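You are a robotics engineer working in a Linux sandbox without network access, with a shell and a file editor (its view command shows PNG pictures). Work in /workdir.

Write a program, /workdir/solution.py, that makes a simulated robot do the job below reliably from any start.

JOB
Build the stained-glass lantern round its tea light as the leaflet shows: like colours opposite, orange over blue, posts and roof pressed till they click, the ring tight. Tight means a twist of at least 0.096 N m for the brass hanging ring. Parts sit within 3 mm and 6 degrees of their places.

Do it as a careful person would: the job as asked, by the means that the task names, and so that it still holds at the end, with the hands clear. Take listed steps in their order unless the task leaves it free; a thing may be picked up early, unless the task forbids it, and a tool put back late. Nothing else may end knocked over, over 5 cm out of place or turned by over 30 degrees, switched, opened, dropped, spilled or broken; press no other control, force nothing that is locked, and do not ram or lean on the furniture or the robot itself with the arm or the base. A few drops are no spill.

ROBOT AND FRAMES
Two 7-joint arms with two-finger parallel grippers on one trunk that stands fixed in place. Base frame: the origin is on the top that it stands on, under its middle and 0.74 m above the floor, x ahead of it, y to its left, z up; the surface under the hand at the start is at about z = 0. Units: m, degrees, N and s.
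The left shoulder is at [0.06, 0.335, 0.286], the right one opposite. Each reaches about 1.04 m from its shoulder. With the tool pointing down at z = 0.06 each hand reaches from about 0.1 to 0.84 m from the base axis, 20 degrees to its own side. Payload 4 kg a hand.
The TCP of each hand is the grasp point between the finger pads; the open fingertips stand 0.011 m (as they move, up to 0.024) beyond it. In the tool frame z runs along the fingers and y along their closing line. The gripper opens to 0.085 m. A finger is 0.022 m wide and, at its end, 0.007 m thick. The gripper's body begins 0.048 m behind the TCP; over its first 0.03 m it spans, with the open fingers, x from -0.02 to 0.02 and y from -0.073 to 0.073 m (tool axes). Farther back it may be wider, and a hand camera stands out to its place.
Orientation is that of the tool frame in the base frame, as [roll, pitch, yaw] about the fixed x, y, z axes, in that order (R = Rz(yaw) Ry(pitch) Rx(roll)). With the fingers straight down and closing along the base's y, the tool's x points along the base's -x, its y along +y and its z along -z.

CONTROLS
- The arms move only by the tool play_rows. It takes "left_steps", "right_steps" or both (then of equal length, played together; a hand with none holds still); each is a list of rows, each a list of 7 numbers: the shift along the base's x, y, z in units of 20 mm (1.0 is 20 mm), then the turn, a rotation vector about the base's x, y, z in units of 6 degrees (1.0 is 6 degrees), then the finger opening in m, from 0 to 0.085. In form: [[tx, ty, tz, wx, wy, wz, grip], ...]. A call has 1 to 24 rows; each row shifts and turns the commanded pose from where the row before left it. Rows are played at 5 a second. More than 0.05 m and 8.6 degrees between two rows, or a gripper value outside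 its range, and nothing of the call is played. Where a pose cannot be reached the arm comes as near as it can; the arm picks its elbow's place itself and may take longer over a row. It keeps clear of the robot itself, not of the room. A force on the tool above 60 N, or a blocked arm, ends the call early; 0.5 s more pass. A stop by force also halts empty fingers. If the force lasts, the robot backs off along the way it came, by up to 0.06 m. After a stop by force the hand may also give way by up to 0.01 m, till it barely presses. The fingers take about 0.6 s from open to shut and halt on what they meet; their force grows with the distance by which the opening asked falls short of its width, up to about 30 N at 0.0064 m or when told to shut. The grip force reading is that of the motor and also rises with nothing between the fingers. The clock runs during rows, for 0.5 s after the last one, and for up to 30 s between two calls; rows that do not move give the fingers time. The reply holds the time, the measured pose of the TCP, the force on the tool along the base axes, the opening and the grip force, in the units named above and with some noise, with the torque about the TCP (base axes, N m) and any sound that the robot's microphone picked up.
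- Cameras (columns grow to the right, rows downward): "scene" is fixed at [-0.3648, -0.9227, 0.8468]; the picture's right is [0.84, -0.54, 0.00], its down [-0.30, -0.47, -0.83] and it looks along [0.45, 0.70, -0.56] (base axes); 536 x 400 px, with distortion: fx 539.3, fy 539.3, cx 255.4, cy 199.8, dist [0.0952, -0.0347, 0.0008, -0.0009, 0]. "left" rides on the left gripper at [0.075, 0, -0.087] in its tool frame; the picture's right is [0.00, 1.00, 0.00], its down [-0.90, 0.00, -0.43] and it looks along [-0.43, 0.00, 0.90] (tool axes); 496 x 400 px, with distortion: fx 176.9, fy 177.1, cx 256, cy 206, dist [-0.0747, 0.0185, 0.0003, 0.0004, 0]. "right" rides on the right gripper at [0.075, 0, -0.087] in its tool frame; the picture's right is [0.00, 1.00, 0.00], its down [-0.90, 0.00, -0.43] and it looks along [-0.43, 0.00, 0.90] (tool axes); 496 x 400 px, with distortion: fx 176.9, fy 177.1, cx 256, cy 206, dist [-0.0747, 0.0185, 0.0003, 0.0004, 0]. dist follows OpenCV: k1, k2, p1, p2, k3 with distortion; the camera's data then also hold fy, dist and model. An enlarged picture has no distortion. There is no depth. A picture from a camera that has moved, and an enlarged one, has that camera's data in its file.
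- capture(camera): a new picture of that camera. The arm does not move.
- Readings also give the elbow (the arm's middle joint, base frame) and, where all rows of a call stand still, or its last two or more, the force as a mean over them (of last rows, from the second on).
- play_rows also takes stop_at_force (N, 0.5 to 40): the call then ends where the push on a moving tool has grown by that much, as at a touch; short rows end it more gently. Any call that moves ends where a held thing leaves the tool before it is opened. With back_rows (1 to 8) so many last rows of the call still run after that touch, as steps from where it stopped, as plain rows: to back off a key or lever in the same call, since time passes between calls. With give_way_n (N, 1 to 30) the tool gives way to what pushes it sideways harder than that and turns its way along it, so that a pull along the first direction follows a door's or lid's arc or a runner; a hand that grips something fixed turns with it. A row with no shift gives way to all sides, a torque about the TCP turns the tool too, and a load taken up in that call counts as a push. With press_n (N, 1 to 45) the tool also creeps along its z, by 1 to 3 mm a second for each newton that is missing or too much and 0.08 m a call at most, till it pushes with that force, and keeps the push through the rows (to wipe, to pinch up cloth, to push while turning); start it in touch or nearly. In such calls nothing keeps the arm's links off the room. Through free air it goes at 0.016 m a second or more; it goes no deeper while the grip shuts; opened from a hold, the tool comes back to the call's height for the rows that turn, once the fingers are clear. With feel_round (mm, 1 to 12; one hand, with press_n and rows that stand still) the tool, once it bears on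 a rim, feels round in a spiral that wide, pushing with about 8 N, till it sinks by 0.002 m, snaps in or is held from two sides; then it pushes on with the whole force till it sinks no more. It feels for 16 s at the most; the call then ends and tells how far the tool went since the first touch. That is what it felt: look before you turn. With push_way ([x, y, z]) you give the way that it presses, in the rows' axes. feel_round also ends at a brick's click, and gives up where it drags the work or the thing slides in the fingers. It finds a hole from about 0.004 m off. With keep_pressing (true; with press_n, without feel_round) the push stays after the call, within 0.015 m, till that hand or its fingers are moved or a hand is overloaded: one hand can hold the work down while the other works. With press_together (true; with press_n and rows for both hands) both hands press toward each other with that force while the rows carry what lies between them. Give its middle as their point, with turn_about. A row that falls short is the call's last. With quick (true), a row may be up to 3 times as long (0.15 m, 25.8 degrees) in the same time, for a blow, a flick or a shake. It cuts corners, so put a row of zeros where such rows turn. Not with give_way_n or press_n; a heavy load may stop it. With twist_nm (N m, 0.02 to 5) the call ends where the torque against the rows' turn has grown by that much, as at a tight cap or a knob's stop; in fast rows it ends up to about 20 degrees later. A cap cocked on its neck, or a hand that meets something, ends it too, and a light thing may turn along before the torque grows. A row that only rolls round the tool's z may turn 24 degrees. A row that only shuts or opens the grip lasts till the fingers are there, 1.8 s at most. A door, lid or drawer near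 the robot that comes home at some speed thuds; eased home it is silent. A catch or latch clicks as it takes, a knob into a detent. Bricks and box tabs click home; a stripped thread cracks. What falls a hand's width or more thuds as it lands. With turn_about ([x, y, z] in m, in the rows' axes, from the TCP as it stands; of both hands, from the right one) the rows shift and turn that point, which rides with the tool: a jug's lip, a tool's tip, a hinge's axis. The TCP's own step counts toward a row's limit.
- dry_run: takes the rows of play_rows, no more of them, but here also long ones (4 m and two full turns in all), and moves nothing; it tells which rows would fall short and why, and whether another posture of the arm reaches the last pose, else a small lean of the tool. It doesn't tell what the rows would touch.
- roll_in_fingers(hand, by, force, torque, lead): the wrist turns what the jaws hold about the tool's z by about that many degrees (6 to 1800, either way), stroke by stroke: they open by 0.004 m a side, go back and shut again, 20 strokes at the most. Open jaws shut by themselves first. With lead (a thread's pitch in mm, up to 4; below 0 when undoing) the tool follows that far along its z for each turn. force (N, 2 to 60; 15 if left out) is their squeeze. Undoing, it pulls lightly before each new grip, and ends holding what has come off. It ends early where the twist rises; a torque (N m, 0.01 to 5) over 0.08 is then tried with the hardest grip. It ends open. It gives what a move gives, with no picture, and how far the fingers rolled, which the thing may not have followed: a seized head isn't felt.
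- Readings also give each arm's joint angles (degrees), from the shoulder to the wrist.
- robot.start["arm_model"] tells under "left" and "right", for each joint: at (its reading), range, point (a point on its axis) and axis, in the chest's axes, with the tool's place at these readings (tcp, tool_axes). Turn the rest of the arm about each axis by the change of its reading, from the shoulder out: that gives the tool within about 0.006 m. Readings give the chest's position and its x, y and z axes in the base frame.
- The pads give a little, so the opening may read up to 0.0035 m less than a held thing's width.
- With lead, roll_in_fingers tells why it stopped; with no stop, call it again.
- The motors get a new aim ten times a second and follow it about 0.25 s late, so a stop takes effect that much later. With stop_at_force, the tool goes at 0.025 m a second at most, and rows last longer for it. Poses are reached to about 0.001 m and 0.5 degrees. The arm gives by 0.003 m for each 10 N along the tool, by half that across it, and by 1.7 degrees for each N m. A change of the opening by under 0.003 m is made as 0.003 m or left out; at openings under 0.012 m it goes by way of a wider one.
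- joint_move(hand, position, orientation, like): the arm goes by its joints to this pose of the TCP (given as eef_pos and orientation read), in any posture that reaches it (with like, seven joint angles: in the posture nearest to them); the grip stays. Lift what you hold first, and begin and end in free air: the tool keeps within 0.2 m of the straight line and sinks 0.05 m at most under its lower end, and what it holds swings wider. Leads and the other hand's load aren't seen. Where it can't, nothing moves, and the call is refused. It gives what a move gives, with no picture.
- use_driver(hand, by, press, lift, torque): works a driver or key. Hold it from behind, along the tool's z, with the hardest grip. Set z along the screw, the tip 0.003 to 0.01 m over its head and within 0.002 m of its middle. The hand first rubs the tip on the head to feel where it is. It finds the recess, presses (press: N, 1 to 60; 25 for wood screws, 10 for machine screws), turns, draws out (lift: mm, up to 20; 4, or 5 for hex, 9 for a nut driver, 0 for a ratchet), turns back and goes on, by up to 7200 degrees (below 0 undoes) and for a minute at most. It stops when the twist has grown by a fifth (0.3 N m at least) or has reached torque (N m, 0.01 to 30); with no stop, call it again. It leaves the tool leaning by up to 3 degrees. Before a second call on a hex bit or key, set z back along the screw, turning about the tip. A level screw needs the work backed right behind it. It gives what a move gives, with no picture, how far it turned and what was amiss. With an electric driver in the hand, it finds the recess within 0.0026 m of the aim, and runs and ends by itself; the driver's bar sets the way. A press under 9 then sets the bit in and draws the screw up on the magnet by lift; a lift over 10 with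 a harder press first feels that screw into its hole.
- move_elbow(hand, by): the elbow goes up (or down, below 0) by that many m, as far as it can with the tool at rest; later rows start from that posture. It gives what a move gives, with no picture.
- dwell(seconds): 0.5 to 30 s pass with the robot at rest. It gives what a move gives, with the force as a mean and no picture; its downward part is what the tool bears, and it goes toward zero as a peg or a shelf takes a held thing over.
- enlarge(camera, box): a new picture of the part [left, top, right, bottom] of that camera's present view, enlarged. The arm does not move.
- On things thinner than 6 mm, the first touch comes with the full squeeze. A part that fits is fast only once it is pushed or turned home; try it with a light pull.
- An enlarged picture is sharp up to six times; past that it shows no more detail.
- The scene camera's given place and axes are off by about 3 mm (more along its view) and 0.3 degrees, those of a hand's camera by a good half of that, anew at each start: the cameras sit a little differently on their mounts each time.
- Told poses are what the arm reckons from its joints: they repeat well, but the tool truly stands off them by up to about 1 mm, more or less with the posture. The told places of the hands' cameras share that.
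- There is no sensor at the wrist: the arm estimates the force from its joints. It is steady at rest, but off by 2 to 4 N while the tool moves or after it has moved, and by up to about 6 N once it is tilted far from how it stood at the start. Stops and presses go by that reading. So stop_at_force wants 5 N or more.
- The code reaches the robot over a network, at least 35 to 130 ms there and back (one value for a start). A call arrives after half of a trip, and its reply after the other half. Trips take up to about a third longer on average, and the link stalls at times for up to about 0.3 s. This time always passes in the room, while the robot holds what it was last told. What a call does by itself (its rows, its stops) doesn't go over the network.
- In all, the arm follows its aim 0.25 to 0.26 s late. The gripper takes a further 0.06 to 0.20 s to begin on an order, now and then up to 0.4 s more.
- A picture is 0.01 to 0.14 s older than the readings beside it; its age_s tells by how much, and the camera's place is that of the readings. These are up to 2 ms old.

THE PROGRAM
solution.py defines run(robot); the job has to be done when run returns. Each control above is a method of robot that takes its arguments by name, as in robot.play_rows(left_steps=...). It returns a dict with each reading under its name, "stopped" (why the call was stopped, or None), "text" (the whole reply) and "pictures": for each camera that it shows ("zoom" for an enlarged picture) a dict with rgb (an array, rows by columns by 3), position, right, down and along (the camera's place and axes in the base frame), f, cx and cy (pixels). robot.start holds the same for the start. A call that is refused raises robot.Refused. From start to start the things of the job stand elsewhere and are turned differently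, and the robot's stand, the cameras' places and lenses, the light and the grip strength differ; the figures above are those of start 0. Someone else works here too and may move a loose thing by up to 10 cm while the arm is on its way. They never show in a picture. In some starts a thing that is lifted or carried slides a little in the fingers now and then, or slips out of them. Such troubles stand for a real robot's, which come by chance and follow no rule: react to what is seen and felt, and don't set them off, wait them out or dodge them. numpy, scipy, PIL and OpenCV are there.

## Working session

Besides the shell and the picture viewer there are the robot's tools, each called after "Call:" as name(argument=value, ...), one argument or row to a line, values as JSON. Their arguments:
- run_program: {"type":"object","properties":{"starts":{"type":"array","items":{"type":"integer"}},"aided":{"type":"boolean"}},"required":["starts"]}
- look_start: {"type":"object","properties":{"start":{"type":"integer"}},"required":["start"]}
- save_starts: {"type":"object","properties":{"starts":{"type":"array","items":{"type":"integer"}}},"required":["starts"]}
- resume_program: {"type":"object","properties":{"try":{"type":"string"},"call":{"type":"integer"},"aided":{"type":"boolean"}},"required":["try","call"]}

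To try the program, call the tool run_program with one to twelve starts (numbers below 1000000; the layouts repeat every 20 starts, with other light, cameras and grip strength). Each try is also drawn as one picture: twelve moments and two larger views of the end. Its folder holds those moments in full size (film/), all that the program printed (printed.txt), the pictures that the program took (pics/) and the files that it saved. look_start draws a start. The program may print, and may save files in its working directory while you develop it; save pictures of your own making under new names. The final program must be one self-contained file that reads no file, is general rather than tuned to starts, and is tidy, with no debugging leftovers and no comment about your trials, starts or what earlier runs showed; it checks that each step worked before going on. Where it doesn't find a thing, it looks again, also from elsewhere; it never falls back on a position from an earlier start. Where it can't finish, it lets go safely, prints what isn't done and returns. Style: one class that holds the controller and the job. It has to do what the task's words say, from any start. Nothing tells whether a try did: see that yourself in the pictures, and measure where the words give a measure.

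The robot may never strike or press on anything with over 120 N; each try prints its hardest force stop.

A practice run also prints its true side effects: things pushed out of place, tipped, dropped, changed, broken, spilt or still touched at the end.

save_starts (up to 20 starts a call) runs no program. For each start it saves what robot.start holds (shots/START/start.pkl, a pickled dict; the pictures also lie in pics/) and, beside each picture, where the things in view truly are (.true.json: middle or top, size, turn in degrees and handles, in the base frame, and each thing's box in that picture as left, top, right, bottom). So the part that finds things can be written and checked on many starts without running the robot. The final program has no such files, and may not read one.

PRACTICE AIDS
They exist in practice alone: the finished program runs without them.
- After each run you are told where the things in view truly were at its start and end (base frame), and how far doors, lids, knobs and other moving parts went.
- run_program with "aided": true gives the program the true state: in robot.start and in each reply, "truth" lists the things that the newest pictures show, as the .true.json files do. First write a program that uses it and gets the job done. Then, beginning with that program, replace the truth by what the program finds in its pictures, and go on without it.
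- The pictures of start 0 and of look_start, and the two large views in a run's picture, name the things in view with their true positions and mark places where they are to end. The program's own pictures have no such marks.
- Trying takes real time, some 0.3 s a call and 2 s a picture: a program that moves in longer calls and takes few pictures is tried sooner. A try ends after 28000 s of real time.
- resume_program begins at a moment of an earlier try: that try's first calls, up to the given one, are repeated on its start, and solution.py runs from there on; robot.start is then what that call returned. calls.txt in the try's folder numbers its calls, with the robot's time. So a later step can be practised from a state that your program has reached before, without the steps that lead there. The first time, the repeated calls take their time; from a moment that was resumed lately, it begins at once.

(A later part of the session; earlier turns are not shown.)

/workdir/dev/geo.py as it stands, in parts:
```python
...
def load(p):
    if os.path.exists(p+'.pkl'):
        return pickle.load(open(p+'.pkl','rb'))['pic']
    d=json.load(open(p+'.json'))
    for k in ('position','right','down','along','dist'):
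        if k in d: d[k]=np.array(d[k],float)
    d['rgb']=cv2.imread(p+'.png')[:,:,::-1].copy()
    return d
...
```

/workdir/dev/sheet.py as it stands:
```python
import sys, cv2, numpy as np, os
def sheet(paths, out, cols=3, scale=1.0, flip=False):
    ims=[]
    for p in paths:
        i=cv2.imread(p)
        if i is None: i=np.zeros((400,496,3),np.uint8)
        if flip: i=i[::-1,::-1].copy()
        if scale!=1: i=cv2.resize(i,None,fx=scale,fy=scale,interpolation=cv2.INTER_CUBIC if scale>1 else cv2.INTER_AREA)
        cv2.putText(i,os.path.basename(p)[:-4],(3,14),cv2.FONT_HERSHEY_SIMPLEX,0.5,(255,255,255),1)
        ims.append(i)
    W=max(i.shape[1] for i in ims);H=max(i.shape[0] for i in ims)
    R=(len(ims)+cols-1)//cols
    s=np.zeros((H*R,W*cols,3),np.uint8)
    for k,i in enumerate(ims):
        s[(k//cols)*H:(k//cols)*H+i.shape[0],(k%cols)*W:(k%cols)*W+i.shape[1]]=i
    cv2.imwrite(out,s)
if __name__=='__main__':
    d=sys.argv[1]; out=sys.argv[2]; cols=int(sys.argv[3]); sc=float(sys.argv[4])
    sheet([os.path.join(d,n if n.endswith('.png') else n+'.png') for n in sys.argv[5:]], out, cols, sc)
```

```bash
cd /workdir; cat dev/base.py; cat dev/mot.py; cat dev/vt.py; cat dev/e9.py
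```

```text
import pickle, time
import numpy as np, cv2
from scipy.spatial.transform import Rotation as Rot

def down(yaw=0.0, pitch=0.0):
    """tool pointing down; yaw 0 = camera on the robot's side; pitch tilts about tool y"""
    R0 = np.diag([-1.0, 1.0, -1.0])
    return Rot.from_euler('z', yaw, degrees=True).as_matrix() @ R0 @ Rot.from_euler('y', pitch, degrees=True).as_matrix()

class Dev:
    def __init__(s, robot):
        s.r = robot
        s.last = robot.start
        s.grip = {h: float(np.clip(robot.start[h + '_opening'], 0, 0.085)) for h in ('left', 'right')}
        s.n = 0
    def pose(s, h):
        return np.array(s.last[h + '_eef_pos']), Rot.from_euler('xyz', s.last[h + '_orientation'], degrees=True).as_matrix()
    def show(s, h, tag=''):
        L = s.last
        print(tag, 't', L['t'], h, L[h + '_eef_pos'], L[h + '_orientation'], 'F', L[h + '_wrist_force'], 'T', L[h + '_torque'], 'op', L[h + '_opening'], L[h + '_finger_force'], 'q', L[h + '_joint angles'], 'stop', L['stopped'])
    def rows(s, h, rows, **kw):
        s.last = s.r.play_rows(**{h + '_steps': [[float(v) for v in r] for r in rows]}, **kw)
        return s.last
    def move(s, h, p=None, R=None, grip=None, step=0.03, turn=8.0, **kw):
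        p0, R0 = s.pose(h)
        p = p0 if p is None else np.array(p, float)
        R = R0 if R is None else R
        if grip is not None: s.grip[h] = grip
        d = p - p0
        w = np.degrees(Rot.from_matrix(R @ R0.T).as_rotvec())
        n = int(max(1, np.ceil(np.linalg.norm(d) / step), np.ceil(np.linalg.norm(w) / turn)))
        row = list(d / n / 0.02) + list(w / n / 6) + [s.grip[h]]
        while n > 0:
            k = min(n, 24)
            s.rows(h, [row] * k, **kw)
            n -= k
            if s.last['stopped']: break
        return s.last
    def save(s, name, pic, h=None):
        cv2.imwrite(name + '.png', pic['rgb'][:, :, ::-1])
        pickle.dump({'pic': pic, 'read': {k: v for k, v in s.last.items() if k != 'pictures'}}, open(name + '.pkl', 'wb'))
    def cap(s, cam, name):
        r = s.r.capture(camera=cam)
        s.save(name, r['pictures'][cam])
        return r['pictures'][cam]
    def zoom(s, cam, box, name):
        r = s.r.enlarge(camera=cam, box=[int(b) for b in box])
        s.save(name, r['pictures']['zoom'])
        return r['pictures']['zoom']
    def px(s, pic, P):
        d = np.array(P) - pic['position']
        x, y, z = d @ pic['right'], d @ pic['down'], d @ pic['along']
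        x, y = x / z, y / z
        if 'dist' in pic:
            k = pic['dist']; r2 = x * x + y * y
            f = 1 + k[0] * r2 + k[1] * r2 * r2
            x, y = x * f, y * f
        return np.array([pic['cx'] + pic['f'] * x, pic['cy'] + pic['f'] * y])
    def zoom_at(s, cam, pic, P, half, name):
        u, v = s.px(pic, P)
        return s.zoom(cam, [max(0, u - half * 1.24), max(0, v - half), min(495, u + half * 1.24), min(399, v + half)], name)
Z = np.array([0, 0, 1.0])
class Mot(Dev):
    def __init__(s, robot):
        super().__init__(robot)
        s.aim = {h: s.pose(h) for h in ('left', 'right')}
    def go(s, h, p=None, R=None, grip=None, step=0.03, turn=8.0, k=0.6, tail=0, **kw):
        p0, R0 = s.aim[h]
        p = p0 if p is None else np.array(p, float); R = R0 if R is None else R
        if grip is not None: s.grip[h] = grip
        dp = p - p0; w = np.degrees(Rot.from_matrix(R @ R0.T).as_rotvec())
        n = int(max(1, np.ceil(np.linalg.norm(dp) / step - 1e-6), np.ceil(np.linalg.norm(w) / turn)))
        rows = [list(dp / n / 0.02) + list(w / n / 6) + [s.grip[h]]] * n + [[0] * 6 + [s.grip[h]]] * tail
        for i in range(0, len(rows), 24):
            s.rows(h, rows[i:i + 24], **kw)
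            if s.last.get('heard'): print('   heard', s.last['heard'])
            if s.last['stopped']: print('   stopped', s.last['stopped']); break
        mp, mR = s.pose(h)
        if s.last['stopped'] or (k > 0 and np.linalg.norm(mp - p) > 0.003):
            if not s.last['stopped']: print('   SHORT', h, np.round((mp - p) * 1000, 1), s.last[h + '_joint angles'])
            k = 1
        s.aim[h] = (p + k * (mp - p), Rot.from_rotvec(k * Rot.from_matrix(mR @ R.T).as_rotvec()).as_matrix() @ R)
        return s.last
    def T(s, name, near):
        T = [t for t in s.last.get('truth', []) if name in t['name']]
        if not T: return None
        t = min(T, key=lambda t: np.linalg.norm(np.array(t['centre']) - near))
        return t['centre'], t['yaw'], t['tilt']
    def fine(s, h, p, R):
        """arrive at p from above in 1 mm steps"""
        for rnd in range(4):
            for dz in ([4, 3, 2, 1, 0] if rnd == 0 else [2, 1, 0]):
                s.go(h, p + Z * dz * 1e-3, R)
            e = s.pose(h)[0] - p
            if np.hypot(*e[:2]) < 0.0003: break
        print('   fine', rnd, np.round(e * 1000, 1))
    def shot(s, h, P, half, name):
        s.go(h, tail=0, k=0.3)
        p, R = s.pose(h)
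        cam = p + R @ [0.075, 0, -0.087]
        pic = {'position': cam, 'right': R[:, 1], 'down': R @ [-0.9018, 0, -0.4322], 'along': R @ [-0.4322, 0, 0.9018], 'f': 176.9, 'cx': 256, 'cy': 206, 'dist': [-0.0747, 0.0185]}
        return s.zoom_at(h, pic, P, half, name)
import sys, pickle; sys.path.insert(0,'/workdir/src'); sys.path.insert(0,'/workdir/dev')
from vis import *
np.set_printoptions(precision=2,suppress=True,linewidth=220)
def V(path, shift=np.zeros(3), wood=None):
    d=pickle.load(open(path+'.pkl','rb')); v=develop(d['pic'],shift,wood); v['rgb']=d['pic']['rgb']; v['read']=d['read']; return v
def tool(v,h): return np.array(v['read'][h+'_eef_pos']), Rotation.from_euler('xyz',v['read'][h+'_orientation'],degrees=True).as_matrix()
def draw(v, items, s=3, pad=14, size=None, txt=''):
    E=[project(v,p[0]+e@p[1].T) for e,p in items]
    A=np.concatenate(E).reshape(-1,2); lo=np.maximum(A.min(0)-pad,0).astype(int); hi=np.minimum(A.max(0)+pad,[495,393]).astype(int)
    im=v['rgb'][lo[1]:hi[1],lo[0]:hi[0],::-1]
    if size: s=min(size[0]/im.shape[1],size[1]/im.shape[0])
    im=cv2.resize((255*(im/255.)**0.75).astype(np.uint8),None,fx=s,fy=s,interpolation=cv2.INTER_CUBIC)
    for k,e in enumerate(E):
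        for a,b in (e-lo+0.5)*s-0.5:
            m=(a+b)/2; a=m+(a-m)*.5; b=m+(b-m)*.5
            cv2.line(im,tuple((a*16).astype(int)),tuple((b*16).astype(int)),[(255,255,0),(255,0,255),(0,255,255)][k%3],1,cv2.LINE_AA,4)
    cv2.putText(im,txt,(2,12),0,0.4,(255,255,255),1)
    if size:
        o=np.zeros((size[1],size[0],3),np.uint8); o[:im.shape[0],:im.shape[1]]=im[:size[1],:size[0]]; im=o
    return im
def tile(ims,cols,out='/tmp/a.png'):
    H=max(i.shape[0] for i in ims);W=max(i.shape[1] for i in ims); R=-(-len(ims)//cols)
    s=np.zeros((H*R,W*cols,3),np.uint8)
    for k,i in enumerate(ims): s[k//cols*H:k//cols*H+i.shape[0],k%cols*W:k%cols*W+i.shape[1]]=i
    cv2.imwrite(out,s)
def misses(view, edges, pose, width=2.0):
    steps=np.arange(-4.5,4.6,0.25)
    middles, normals, half = outline(view, edges, pose)
    grid = middles[:, None] + steps[:, None] * normals[:, None]
    profile = sum(cv2.remap(view['planes'], (grid + t * half[:, None]).astype(np.float32), None, cv2.INTER_CUBIC, borderMode=cv2.BORDER_REPLICATE) for t in (-0.7, 0, 0.7))
    slope = np.linalg.norm(profile[:, 2:] - profile[:, :-2], axis=2)
    peak=(slope*np.exp(-(steps[1:-1]/width)**2/4)).argmax(1); m=steps[1:-1][peak]
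    return m, normals, support(view,middles+m[:,None]*normals,normals)
def dims(model, x0, cases, spans, it=5):
    """model(x, case)->edges; refine the dimensions x (mm) over cases [(view,pose,extra)]"""
    x=np.array(x0,float); poses=[c[1] for c in cases]
    for k in range(it):
        A=[];b=[];Q=[]
        for i,c in enumerate(cases):
            v=c[0]; E=model(x,c); poses[i],q=(fit if k<2 else settle)(v,E,c[1] if k<2 else poses[i],spans); Q.append(q)
            m,n,s=misses(v,E,poses[i]); w=np.maximum(s,0)/np.sqrt(1+m**2)
            mid=outline(v,E,poses[i])[0]
            J=np.stack([((outline(v,model(x+1e-3*e,c),poses[i])[0]-mid)*n).sum(1)/1e-3 for e in np.eye(len(x))],1)*w[:,None]
            G=np.einsum('nkw,nk->nw',rates(v,E,poses[i],list(spans)),n)*w[:,None]
            P=np.eye(len(m))-G@np.linalg.pinv(G); A.append(P@J); b.append(P@(m*w))
        A=np.vstack(A);b=np.concatenate(b); x=x+np.linalg.solve(A.T@A+np.eye(len(x))*3,A.T@b)
    print('dims',x,'q',np.round(Q,2)); return x,poses
def log(d, h, tag=''):
    L = d.last
    print(tag, 't', L['t'], np.round(np.array(L[h + '_eef_pos']) * 1000, 1), L[h + '_orientation'], 'F', L[h + '_wrist_force'], 'T', L[h + '_torque'], 'op', L[h + '_opening'], 'q7', L[h + '_joint angles'][6], L.get('heard') or '', (L['stopped'] or '')[:40])
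def side(d, name):
    h = 'right'
    p, R = d.pose(h)
    pic = {'position': p + R @ [0.075, 0, -0.087], 'right': R[:, 1], 'down': R @ [-0.9018, 0, -0.4322], 'along': R @ [-0.4322, 0, 0.9018], 'f': 176.9, 'cx': 256, 'cy': 206, 'dist': [-0.0747, 0.0185]}
    d.zoom_at(h, pic, [0.231, -0.05, 0.19], 33, name)
def run(robot):
    d = Mot(robot); h = 'left'
    d.grip[h] = 0.0; d.grip['right'] = 0.045
    d.go('right', [0.33, -0.2, 0.2], Rot.from_euler('x', 75, degrees=True).as_matrix() @ down(0, 0), grip=0.06); log(d, 'right')
    log(d, h, 'start'); side(d, 'v0')
    z = 0.2155
    d.go(h, [0.231, -0.05, z], k=0); log(d, h, 'touch')
    for stroke in range(14):
        d.rows(h, [[0, 0, -0.75 / 12 / 20, 0, 0, -2.5, 0]] * 12, twist_nm=0.3); log(d, h, 'turn')
        side(d, f'v{stroke + 1}')
        if d.last['stopped'] or d.last.get('heard'): break
        d.rows(h, [[0, 0, 0, 0, 0, 0, 0.042]] + [[0, 0, 0, 0, 0, 3.75, 0.042]] * 8 + [[0, 0, 0, 0, 0, 0, 0.0]]); log(d, h, 'regrip')
    for i in range(25):
        d.rows(h, [[0, 0, 0, 0, 0, -0.25 if i < 15 else -1.0, 0]] + [[0] * 7] * 2); log(d, h, 'step')
        if d.last.get('heard') or abs(d.last[h + '_torque'][2]) > 1.5: break
    side(d, 'end')
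```

```bash
cd /workdir; cat dev/e5.py; echo ------; cat dev/e6.py; echo ------; cat dev/e7.py; echo -----; cat dev/e8.py; echo ----; cat dev/geo.py
```

```text
C = np.array([0.231, -0.05, 0.029])
PARK = {'left': [0.36, 0.30, 0.33], 'right': [0.38, -0.33, 0.30]}
def uvec(yaw): return np.array([np.cos(np.radians(yaw)), np.sin(np.radians(yaw)), 0])
def place(d, h, name, foot, off, yaw, pitch, goal, gyaw, entry, seat, opening, force, tag):
    """foot: bottom middle of the part; off: (along, up) of the fingertips from the foot"""
    print('==', tag)
    R = down(yaw, pitch); R2 = down(gyaw, pitch)
    tcp = lambda f, y, R: np.array(f) + uvec(y) * off[0] + Z * off[1] - R[:, 2] * 0.024
    g = tcp(foot, yaw, R)
    p = d.aim[h][0]
    d.go(h, [p[0], p[1], max(p[2], 0.2)])
    d.go(h, [g[0], g[1], max(0.2, g[2] + 0.06)], R, grip=opening)
    d.go(h, g + Z * 0.05 + uvec(yaw) * 0.04, R)
    d.shot(h, np.array(foot) + Z * off[1], 75, tag + '_look')
    d.go(h, g + Z * 0.05, R)
    d.go(h, g + Z * 0.004, R, step=0.012); d.go(h, g + Z * 0.002, R); d.go(h, g, R)
    d.go(h, grip=0.0, k=0); d.show(h, '   shut')
    got = d.pose(h)[0] - g
    print('   grasp err', np.round(got * 1000, 1))
    d.go(h, g + Z * 0.025, R, step=0.005)
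    hi = tcp([goal[0], goal[1], 0.133 + 0.02], gyaw, R2)
    d.go(h, [g[0], g[1], hi[2]], R)
    cam = R2 @ [0.075, 0, -0.087]
    d.go(h, [C[0] - cam[0], C[1] - cam[1], hi[2]], R2)
    d.shot(h, C + Z * 0.104, 80, tag + '_view')
    d.go(h, hi, R2)
    e = tcp([goal[0], goal[1], entry], gyaw, R2) + Rot.from_euler('z', gyaw - yaw, degrees=True).apply([got[0] * 1, 0, got[2]])
    d.go(h, e + Z * 0.006, R2)
    d.shot(h, np.array([goal[0], goal[1], entry + 0.02]) - uvec(gyaw) * (0.0 if name in ('post', 'tea', 'roof') else 0.02), 60, tag + '_over')
    print('   ', d.T(name, np.array([goal[0], goal[1], entry + 0.03])))
    for dx, dy in [(0, 0), (0.6, 0), (-0.6, 0), (0, 0.6), (0, -0.6), (0.6, 0.6), (-0.6, -0.6), (0.6, -0.6), (-0.6, 0.6)]:
        q = e + np.array([dx, dy, 0]) * 1e-3
        d.fine(h, q + Z * 0.001, R2)
        d.go(h, q - Z * 0.003, R2, step=0.001, k=0)
        dz = d.pose(h)[0][2] - e[2]
        print('   entry', dx, dy, round(dz * 1000, 1), d.last[h + '_wrist_force'])
        if dz < -0.0018 or name == 'roof': break
    else:
        raise RuntimeError('no entry')
    d.go(h, q + Z * (seat - entry - 0.002), R2, step=0.004, stop_at_force=8, k=0); d.show(h, '   down')
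    print('   z', round((d.pose(h)[0][2] - e[2] + entry) * 1000, 1))
    if force:
        for i in range(12):
            d.go(h, d.aim[h][0] - Z * 0.001, k=0)
            print('   z', round((d.pose(h)[0][2] - e[2] + entry) * 1000, 1), d.last[h + '_wrist_force'])
            if d.last.get('heard') or d.last[h + '_wrist_force'][2] > force: break
    p, R = d.pose(h)
    d.go(h, p, k=0.5)
    d.go(h, grip=opening)
    d.go(h, d.aim[h][0] + Z * 0.02, step=0.005)
    d.go(h, [p[0], p[1], 0.2])
    d.go(h, [C[0] - cam[0], C[1] - cam[1], 0.2], R2)
    d.shot(h, C + Z * 0.104, 100, tag + '_after')
    print('   ', d.T(name, np.array([goal[0], goal[1], seat + 0.02])))
def park(d, h):
    p = d.aim[h][0]
    d.go(h, [p[0], p[1], 0.28]); d.go(h, PARK[h], down(0, 0))
def run(robot):
    d = Mot(robot)
    park(d, 'right')
    d.go('left', [0.34, 0.2, 0.3])
    place(d, 'left', 'tea', [0.32, 0.2, 0.015], (0, 0.007), 0, 0, C, 0, 0.034, 0.029, 0.055, 0, 'tea')
    park(d, 'left')
    for i, (f, g) in enumerate([((0.273, -0.365), (1, 1)), ((0.273, -0.425), (1, -1)), ((0.217, -0.365), (-1, 1)), ((0.217, -0.425), (-1, -1))]):
        place(d, 'right', 'post', [*f, 0.017], (-0.005, 0.083), 0, 18, C[:2] + np.array(g) * 0.042, 0, 0.029, 0.021, 0.032, 30, f'post{i}')
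    park(d, 'right')
    for i, (y, g, gy) in enumerate([(0.065, (1, 0), 90), (0.11, (-1, 0), 90), (0.155, (0, -1), 0), (0.2, (0, 1), 0)]):
        place(d, 'left', 'tall', [0.213, y, 0.015], (-0.012, 0.045), 0, 18, C[:2] + np.array(g) * 0.042, gy, 0.133, 0.029, 0.016, 0, f'tall{i}')
    for i, (y, g, gy) in enumerate([(0.245, (1, 0), 90), (0.285, (-1, 0), 90), (0.325, (0, -1), 0), (0.365, (0, 1), 0)]):
        place(d, 'left', 'bar', [0.213, y, 0.023], (-0.012, 0.0), 0, 22, C[:2] + np.array(g) * 0.042, gy, 0.130, 0.085, 0.018, 0, f'bar{i}')
    park(d, 'left')
    for i, (y, g, gy) in enumerate([(-0.165, (1, 0), -90), (-0.21, (-1, 0), -90), (-0.255, (0, 1), 0), (-0.3, (0, -1), 0)]):
        place(d, 'right', 'short', [0.213, y, 0.015], (-0.012, 0.025), 0, 20, C[:2] + np.array(g) * 0.042, gy, 0.133, 0.091, 0.016, 0, f'short{i}')
------
C = np.array([0.231, -0.05, 0.029])
def log(d, h, tag=''):
    L = d.last
    print(tag, 't', L['t'], np.round(np.array(L[h + '_eef_pos']) * 1000, 1), L[h + '_orientation'], 'F', L[h + '_wrist_force'], 'T', L[h + '_torque'], 'op', L[h + '_opening'], 'q7', L[h + '_joint angles'][6], L.get('heard') or '')
def run(robot):
    d = Mot(robot)
    h = 'right'
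    R = down(0, 0)
    # side push on the post at (0.273, -0.092), towards +x
    d.go(h, [0.248, -0.092, 0.19], R, grip=0.0)
    d.go(h, [0.251, -0.092, 0.150], R)
    for i in range(9):
        d.go(h, [0.253 + 0.0006 * i, -0.092, 0.150], k=0); log(d, h, 'push')
        if d.last.get('heard'): break
    d.go(h, d.aim[h][0] + [0.0006, 0, 0], k=0); log(d, h, 'push')
    d.shot(h, [0.273, -0.092, 0.133], 40, 'pushed'); print(d.T('post', np.array([0.273, -0.092, 0.077])))
    d.go(h, [0.249, -0.092, 0.150], k=0); log(d, h, 'back')
    d.go(h, [0.249, -0.092, 0.165]); log(d, h, 'up')
    d.shot(h, [0.273, -0.092, 0.133], 40, 'freed'); print(d.T('post', np.array([0.273, -0.092, 0.077])))
    d.go(h, [0.273, -0.092, 0.160])
    for i in range(7):
        d.go(h, [0.273, -0.092, 0.158 - 0.0016 * i], k=0); log(d, h, 'press')
    d.go(h, [0.273, -0.092, 0.17], k=0); log(d, h, 'up')
    # roof
    d.go(h, [0.324, -0.24, 0.18], R, grip=0.045)
    d.go(h, [0.324, -0.24, 0.11], R)
    d.shot(h, [0.324, -0.24, 0.03], 100, 'roof_look')
    d.go(h, [0.324, -0.24, 0.077], R, step=0.012); d.go(h, [0.324, -0.24, 0.074], R); log(d, h, 'at')
    d.go(h, grip=0.0, k=0); log(d, h, 'shut')
    d.go(h, [0.324, -0.24, 0.10], step=0.01); log(d, h, 'lift')
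    d.go(h, [0.324, -0.24, 0.22]); log(d, h, 'lift')
    d.go(h, [0.34, -0.05, 0.22])
    d.cap(h, 'roof_view')
    d.go(h, [0.231, -0.05, 0.205])
    d.cap(h, 'roof_over')
    d.go('left', [0.33, 0.16, 0.2], down(0, 0)); 
    d.go('left', [0.33, 0.16, 0.13], Rot.from_euler('x', -25, degrees=True).as_matrix() @ down(0, 0)); log(d, 'left')
    d.shot('left', [0.231, -0.05, 0.14], 70, 'roof_side')
    for i in range(9):
        d.go(h, [0.231, -0.05, 0.202 - 0.001 * i]); 
    log(d, h, 'roof')
    for i in range(14):
        d.go(h, d.aim[h][0] - [0, 0, 0.0015], k=0); log(d, h, 'roof')
        if d.last.get('heard') or d.last[h + '_wrist_force'][2] > 35: break
    d.shot('left', [0.231, -0.05, 0.14], 70, 'roof_side2')
    p = d.pose(h)[0]
    d.go(h, p); d.go(h, grip=0.045); log(d, h, 'open')
    d.go(h, p + [0, 0, 0.05]); d.shot(h, [0.231, -0.05, 0.14], 90, 'roof_after')
    d.go(h, [0.38, -0.33, 0.30])
    h = 'left'
    d.go(h, [0.32, 0.28, 0.13], down(90, 0), grip=0.045)
    d.go(h, [0.32, 0.28, 0.08]); log(d, h)
    d.shot(h, [0.32, 0.28, 0.035], 34, 'ring_look')
    d.go(h, [0.32, 0.28, 0.047], step=0.012); d.go(h, [0.32, 0.28, 0.044]); log(d, h, 'at')
    d.go(h, grip=0.0, k=0); log(d, h, 'shut')
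    d.go(h, [0.32, 0.28, 0.24]); log(d, h, 'lift')
    d.go(h, [0.231, -0.05, 0.24]); log(d, h)
    d.shot(h, [0.231, -0.05, 0.2], 40, 'ring_over')
------
C = np.array([0.231, -0.05, 0.029])
def log(d, h, tag=''):
    L = d.last
    print(tag, 't', L['t'], np.round(np.array(L[h + '_eef_pos']) * 1000, 1), L[h + '_orientation'], 'F', L[h + '_wrist_force'], 'T', L[h + '_torque'], 'op', L[h + '_opening'], 'q7', L[h + '_joint angles'][6], L.get('heard') or '')
def run(robot):
    d = Mot(robot)
    h = 'right'
    d.grip[h] = 0.0; d.grip['left'] = 0.055
    d.go(h, [0.1907, -0.0921, 0.1375], down(0, 18), step=0.002)
    d.go(h, [0.1907, -0.0921, 0.1275], step=0.002, k=0); log(d, h, 'in')
    d.rows(h, [[0] * 7] * 8, press_n=22, push_way=[0, 0, -1]); log(d, h, 'press_n'); print(d.last['text'].split('chest axes')[1][55:])
    d.aim[h] = d.pose(h)
    d.go(h); log(d, h, 'still')
    d.go(h, grip=0.032); log(d, h, 'open')
    d.go(h, [0.19, -0.092, 0.19])
    R = down(0, 0)
    d.go(h, [0.248, -0.092, 0.19], R, grip=0.0)
    d.go(h, [0.251, -0.092, 0.150], R)
    for i in range(9):
        d.go(h, [0.253 + 0.0005 * i, -0.092, 0.150], k=0); log(d, h, 'push')
        if d.last.get('heard'): break
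    d.go(h, [0.250, -0.092, 0.150], k=0); log(d, h, 'back')
    d.go(h, [0.273, -0.092, 0.19]) if False else d.go(h, [0.250, -0.092, 0.165])
    d.shot(h, [0.273, -0.092, 0.133], 40, 'freed'); print(d.T('post', np.array([0.273, -0.092, 0.077])))
    d.go(h, [0.273, -0.092, 0.161])
    for i in range(6):
        d.go(h, [0.273, -0.092, 0.158 - 0.0018 * i], k=0); log(d, h, 'press')
    d.go(h, [0.273, -0.092, 0.17], k=0); log(d, h, 'up')
    # roof
    d.go(h, [0.324, -0.24, 0.18], R, grip=0.045)
    d.go(h, [0.324, -0.24, 0.079], R); d.go(h, [0.324, -0.24, 0.074], R); log(d, h, 'at')
    d.go(h, grip=0.0, k=0); log(d, h, 'shut')
    d.go(h, [0.324, -0.24, 0.25]); log(d, h, 'lift')
    d.go(h, [0.36, -0.10, 0.25], Rot.from_euler('x', 55, degrees=True).as_matrix() @ R); log(d, h, 'tilt')
    d.go('left', [0.34, 0.16, 0.22], down(0, 0))
    d.go('left', [0.36, 0.10, 0.14], Rot.from_euler('x', -50, degrees=True).as_matrix() @ down(0, 0)); log(d, 'left')
    d.shot('left', [0.36, -0.05, 0.22], 90, 'under')
    d.go('left', [0.33, 0.22, 0.2], down(0, 0))
    d.go(h, [0.36, -0.10, 0.25], R)
    d.go(h, [0.231, -0.05, 0.2])
    d.go(h, [0.231, -0.05, 0.196]);  d.go(h, [0.231, -0.05, 0.194]); log(d, h, 'roof')
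    d.go(h, [0.231, -0.05, 0.188], k=0, step=0.002); log(d, h, 'roof')
    for i in range(12):
        d.go(h, d.aim[h][0] - [0, 0, 0.002], k=0); log(d, h, 'roof')
        if d.last.get('heard') or d.last[h + '_wrist_force'][2] > 35: break
    p = d.pose(h)[0]
    d.go(h, p); d.go(h, grip=0.045); log(d, h, 'open')
    d.go(h, p + [0, 0, 0.05])
    d.go(h, [0.38, -0.33, 0.30])
    h = 'left'
    d.go(h, [0.32, 0.28, 0.1], down(90, 0), grip=0.045)
    d.go(h, [0.32, 0.28, 0.048]); d.go(h, [0.32, 0.28, 0.044]); log(d, h, 'at')
    d.go(h, grip=0.0, k=0); log(d, h, 'shut')
    d.go(h, [0.32, 0.28, 0.23]); log(d, h, 'lift')
    d.go(h, [0.231, -0.05, 0.23], down(180, 0)); log(d, h)
    d.go(h, [0.231, -0.05, 0.218]); d.go(h, [0.231, -0.05, 0.216]); d.go(h, [0.231, -0.05, 0.215]); log(d, h)
    print('MARK')
    d.shot(h, [0.231, -0.05, 0.19], 40, 'ring_over')
    for i in range(8):
        d.go(h, d.aim[h][0] - [0, 0, 0.001], k=0); log(d, h, 'ring')
        if d.last[h + '_wrist_force'][2] > 6: break
    for i in range(3):
        d.rows(h, [[0, 0, 0, 0, 0, -2.5, 0]] * 4, press_n=4, twist_nm=0.1); log(d, h, 'turn'); print(d.last['text'].split('chest axes')[1][55:])
-----
CAM = np.array([0.075, 0, -0.087])
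def both(d, goals):
    rows = {}
    for h, (p, R, g) in goals.items():
        p0, R0 = d.aim[h]
        dp = np.array(p) - p0; w = np.degrees(Rot.from_matrix(R @ R0.T).as_rotvec())
        n = int(max(1, np.ceil(np.linalg.norm(dp) / 0.045), np.ceil(np.linalg.norm(w) / 8.4)))
        rows[h] = [[float(v) for v in list(dp / n / 0.02) + list(w / n / 6) + [g]]] * n
        d.aim[h] = (np.array(p, float), R); d.grip[h] = g
    n = max(4, max(len(r) for r in rows.values()) + 1)
    d.last = d.r.play_rows(**{h + '_steps': r + [[0] * 6 + [d.grip[h]]] * (n - len(r)) for h, r in rows.items()})
    print(d.last['t'], d.last['stopped'], {h: np.round((d.pose(h)[0] - d.aim[h][0]) * 1000, 1) for h in rows})
def eye(c, yaw, pitch, g):
    R = down(yaw, pitch)
    return np.array(c) - R @ CAM, R, g
def zoom(d, h, P, half, name):
    p, R = d.pose(h)
    pic = {'position': p + R @ CAM, 'right': R[:, 1], 'down': R @ [-0.9018, 0, -0.4322], 'along': R @ [-0.4322, 0, 0.9018], 'f': 176.9, 'cx': 256, 'cy': 206, 'dist': [-0.0747, 0.0185]}
    d.zoom_at(h, pic, P, half, name)
def tips(d, h, half, name):
    p, R = d.pose(h)
    zoom(d, h, p + R @ [0.011, 0, 0.012], half, name)
def run(robot):
    d = Mot(robot)
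    both(d, {h: (np.r_[d.aim[h][0][:2], max(0.3, d.aim[h][0][2])], d.aim[h][1], 0.03) for h in ('left', 'right')})
    both(d, {'left': eye([0.33, 0.22, 0.40], 0, 25, 0.03), 'right': eye([0.33, -0.22, 0.40], 0, 25, 0.03)})
    for h in ('left', 'right'):
        d.zoom(h, [106, 60, 406, 301], 'sv_' + h)
        tips(d, h, 36, 'tips_' + h)
    both(d, {'left': eye([0.32, 0.2, 0.2], 0, 0, 0.055), 'right': eye([0.273, -0.365, 0.29], 0, 18, 0.032)})
    zoom(d, 'left', [0.32, 0.2, 0.03], 70, 'tea'); zoom(d, 'right', [0.273, -0.365, 0.129], 70, 'post')
    both(d, {'left': eye([0.32, 0.28, 0.2], 0, 0, 0.045), 'right': eye([0.217, -0.425, 0.29], 0, 18, 0.032)})
    zoom(d, 'left', [0.32, 0.28, 0.03], 50, 'ring'); zoom(d, 'right', [0.217, -0.425, 0.129], 45, 'post2')
    both(d, {'left': eye([0.213, 0.11, 0.24], 0, 18, 0.016), 'right': eye([0.324, -0.24, 0.28], 0, 0, 0.045)})
    zoom(d, 'left', [0.213, 0.11, 0.075], 65, 'blue'); zoom(d, 'right', [0.324, -0.24, 0.03], 70, 'roof')
    both(d, {'left': eye([0.213, 0.285, 0.2], 0, 22, 0.018), 'right': eye([0.213, -0.21, 0.22], 0, 20, 0.016)})
    zoom(d, 'left', [0.213, 0.285, 0.03], 65, 'bar'); zoom(d, 'right', [0.213, -0.21, 0.055], 65, 'orange')
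    both(d, {'left': eye([0.213, 0.2, 0.24], 0, 18, 0.016), 'right': eye([0.231, -0.05, 0.26], 0, 18, 0.016)})
    zoom(d, 'left', [0.213, 0.2, 0.075], 65, 'green'); zoom(d, 'right', [0.231, -0.05, 0.029], 60, 'base')
----
import pickle, numpy as np, cv2, json, os
def load(p):
    if os.path.exists(p+'.pkl'):
        return pickle.load(open(p+'.pkl','rb'))['pic']
    d=json.load(open(p+'.json'))
    for k in ('position','right','down','along','dist'):
        if k in d: d[k]=np.array(d[k],float)
    d['rgb']=cv2.imread(p+'.png')[:,:,::-1].copy()
    return d
def project(pic,P):
    d=np.asarray(P,float)-pic['position']
    x,y,z=d@pic['right'],d@pic['down'],d@pic['along']
    x,y=x/z,y/z
    if pic.get('dist') is not None:
        k1,k2,p1,p2,k3=pic['dist']; r2=x*x+y*y
        f=1+k1*r2+k2*r2*r2+k3*r2**3
        x,y=x*f+2*p1*x*y+p2*(r2+2*x*x), y*f+p1*(r2+2*y*y)+2*p2*x*y
    return np.stack([pic['cx']+pic['f']*x,pic['cy']+pic.get('fy',pic['f'])*y],-1)
def ray(pic,uv):
    uv=np.asarray(uv,float)
    x=(uv[...,0]-pic['cx'])/pic['f']; y=(uv[...,1]-pic['cy'])/pic.get('fy',pic['f'])
    if pic.get('dist') is not None:
        k1,k2,p1,p2,k3=pic['dist']; x0,y0=x,y
        for _ in range(12):
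            r2=x*x+y*y; f=1+k1*r2+k2*r2*r2+k3*r2**3
            x,y=(x0-2*p1*x*y-p2*(r2+2*x*x))/f,(y0-p1*(r2+2*y*y)-2*p2*x*y)/f
    return x[...,None]*pic['right']+y[...,None]*pic['down']+pic['along']
def onplane(pic,uv,z,axis=2):
    r=ray(pic,uv); t=(z-pic['position'][axis])/r[...,axis]
    return pic['position']+r*t[...,None]
def tri(obs):
    A=np.zeros((3,3));b=np.zeros(3)
    for pic,uv in obs:
        r=ray(pic,uv); r/=np.linalg.norm(r); M=np.eye(3)-np.outer(r,r); A+=M; b+=M@pic['position']
    P=np.linalg.solve(A,b)
    return P,[np.round(project(p,P)-uv,1) for p,uv in obs]
def ortho(pic,c,half,z,res=0.0002,grid=0.01):
    n=int(2*half/res)
    g=(np.arange(n)-n/2)*res
    X,Y=np.meshgrid(c[0]+g,c[1]+g,indexing='ij')
    uv=project(pic,np.stack([X,Y,np.full_like(X,z)],-1)).astype(np.float32)
    im=cv2.remap(pic['rgb'],uv[...,0],uv[...,1],cv2.INTER_CUBIC)[:,:,::-1].copy()
    if grid:
        for a in (0,1):
            for k in range(int(np.ceil((c[a]-half)/grid)),int((c[a]+half)/grid)+1):
                i=int(round((k*grid-c[a])/res+n/2))
                if a==0:
                    im[i:i+1,::4]=255; cv2.putText(im,f'{k*grid*1000:.0f}',(0,i-2),0,0.35,(0,255,255))
                else:
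                    im[::4,i:i+1]=255; cv2.putText(im,f'{k*grid*1000:.0f}',(i+2,10),0,0.35,(0,255,255))
    return im
```

View /workdir/start0/pics/000_scene.png

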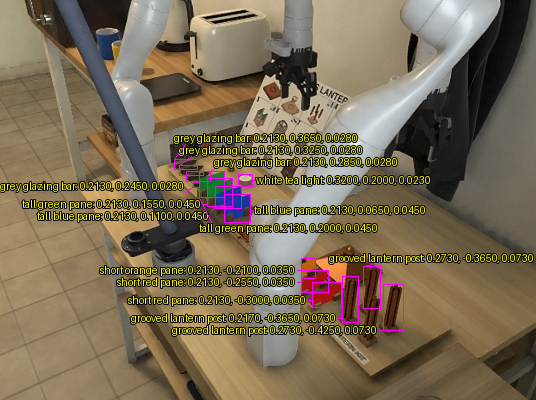

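```bash
cd /workdir; python3 dev/sheet.py runs/010_start101 /tmp/a.png 3 1.0 sv_left sv_right tea ring blue bar post roof orange base green post2 ; ls runs/010_start101 runs/007_start0 | head -80; sed -n 1,12p runs/007_start0/calls.txt
```

```text
runs/007_start0:
bar0_after.pkl
bar0_after.png
bar0_look.pkl
bar0_look.png
bar0_over.pkl
bar0_over.png
bar0_view.pkl
bar0_view.png
bar1_after.pkl
bar1_after.png
bar1_look.pkl
bar1_look.png
bar1_over.pkl
bar1_over.png
bar1_view.pkl
bar1_view.png
bar2_after.pkl
bar2_after.png
bar2_look.pkl
bar2_look.png
bar2_over.pkl
bar2_over.png
bar2_view.pkl
bar2_view.png
bar3_after.pkl
bar3_after.png
bar3_look.pkl
bar3_look.png
bar3_over.pkl
bar3_over.png
bar3_view.pkl
bar3_view.png
calls.txt
film
film.png
pics
post0_after.pkl
post0_after.png
post0_look.pkl
post0_look.png
post0_over.pkl
post0_over.png
post0_view.pkl
post0_view.png
post1_after.pkl
post1_after.png
post1_look.pkl
post1_look.png
post1_over.pkl
post1_over.png
post1_view.pkl
post1_view.png
post2_after.pkl
post2_after.png
post2_look.pkl
post2_look.png
post2_over.pkl
post2_over.png
post2_view.pkl
post2_view.png
post3_after.pkl
post3_after.png
post3_look.pkl
post3_look.png
post3_over.pkl
post3_over.png
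post3_view.pkl
post3_view.png
printed.txt
short0_after.pkl
short0_after.png
short0_look.pkl
short0_look.png
short0_over.pkl
short0_over.png
short0_view.pkl
short0_view.png
short1_after.pkl
short1_after.png
1 1.3 s play_rows
2 2.8 s play_rows
3 4.4 s play_rows
4 5.2 s play_rows
5 6.5 s play_rows
6 7.9 s play_rows
7 8.7 s play_rows
8 8.7 s enlarge
9 9.7 s play_rows
10 11.1 s play_rows
11 11.8 s play_rows
12 12.6 s play_rows
```

View /tmp/a.png

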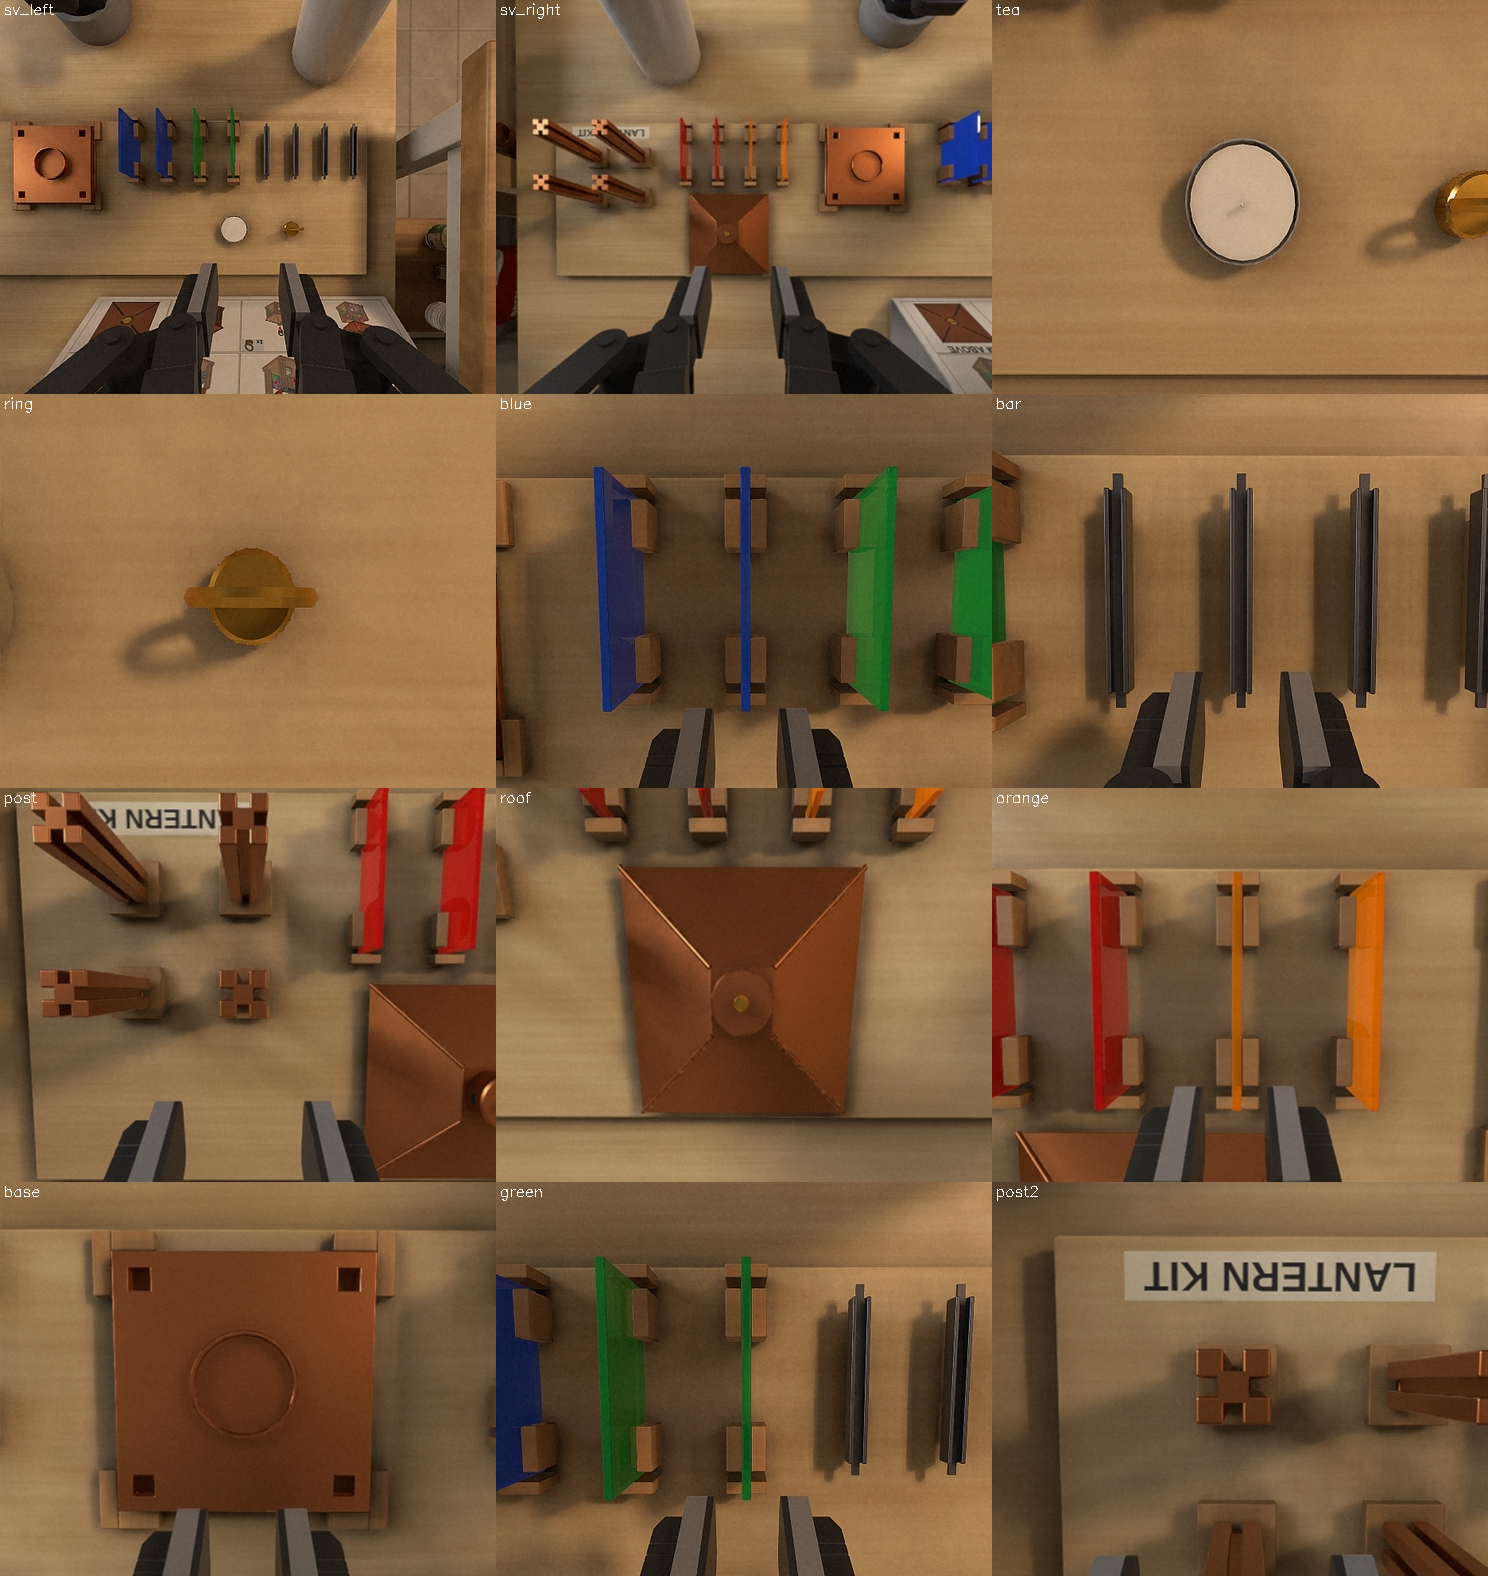

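```bash
cd /workdir; python3 dev/sheet.py runs/007_start0 /tmp/a.png 4 0.8 tea_view tea_over post0_view post0_over post2_view post2_over tall0_view tall0_over tall2_view tall2_over bar0_view bar0_over bar2_view bar2_over short0_view short2_over; python3 - <<'E'
import pickle
d=pickle.load(open('/workdir/runs/007_start0/tall0_view.pkl','rb'))
print({k:(v if k!='text' and k!='truth' else '...') for k,v in d['read'].items()})
print({k:v for k,v in d['pic'].items() if k!='rgb'})
E
```

```text
{'stopped': None, 'text': '...', 't': 230.8, 'left_eef_pos': [0.2313, -0.0058, 0.2211], 'left_orientation': [179.7, -18.3, -90.1], 'left_wrist_force': [-1.2, 0.4, 0.0], 'left_mean force': [-1.21, 0.38, 0.1], 'left_torque': [0.08, -0.2, -0.08], 'left_opening': 0.0029, 'left_finger_force': 25.2, 'left_joint angles': [22.5, 8.2, -34.8, 120.1, -9.0, 38.2, 40.0], 'left_elbow': [0.115, 0.3141, 0.703], 'right_eef_pos': [0.3792, -0.3295, 0.2999], 'right_orientation': [-179.9, -0.2, -179.7], 'right_wrist_force': [1.8, -1.0, 0.0], 'right_mean force': [1.78, -0.99, 0.03], 'right_torque': [0.06, 0.29, 0.08], 'right_opening': 0.0323, 'right_finger_force': 0.0, 'right_joint angles': [-66.5, 19.9, -85.9, 103.5, 20.5, 76.1, 156.0], 'right_elbow': [0.1039, -0.4599, 0.6841], "left joints allow a turn about the tool's z of": [220.0, -220.0], 'chest position': [-0.0001, 0.0, 0.286], 'chest axes': [[1.0, 0.0, 0.0], [0.0, 1.0, 0.0], [0.0, 0.0, 1.0]], 'truth': '...'}
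{'position': array([ 0.232 , -0.0501,  0.3275]), 'right': array([-1.    ,  0.0037,  0.0032]), 'down': array([0.0041, 0.9921, 0.1253]), 'along': array([-0.0028,  0.1253, -0.9921]), 'f': 418.8, 'cx': 250.8, 'cy': 255.2, 'age_s': 0.035}
```

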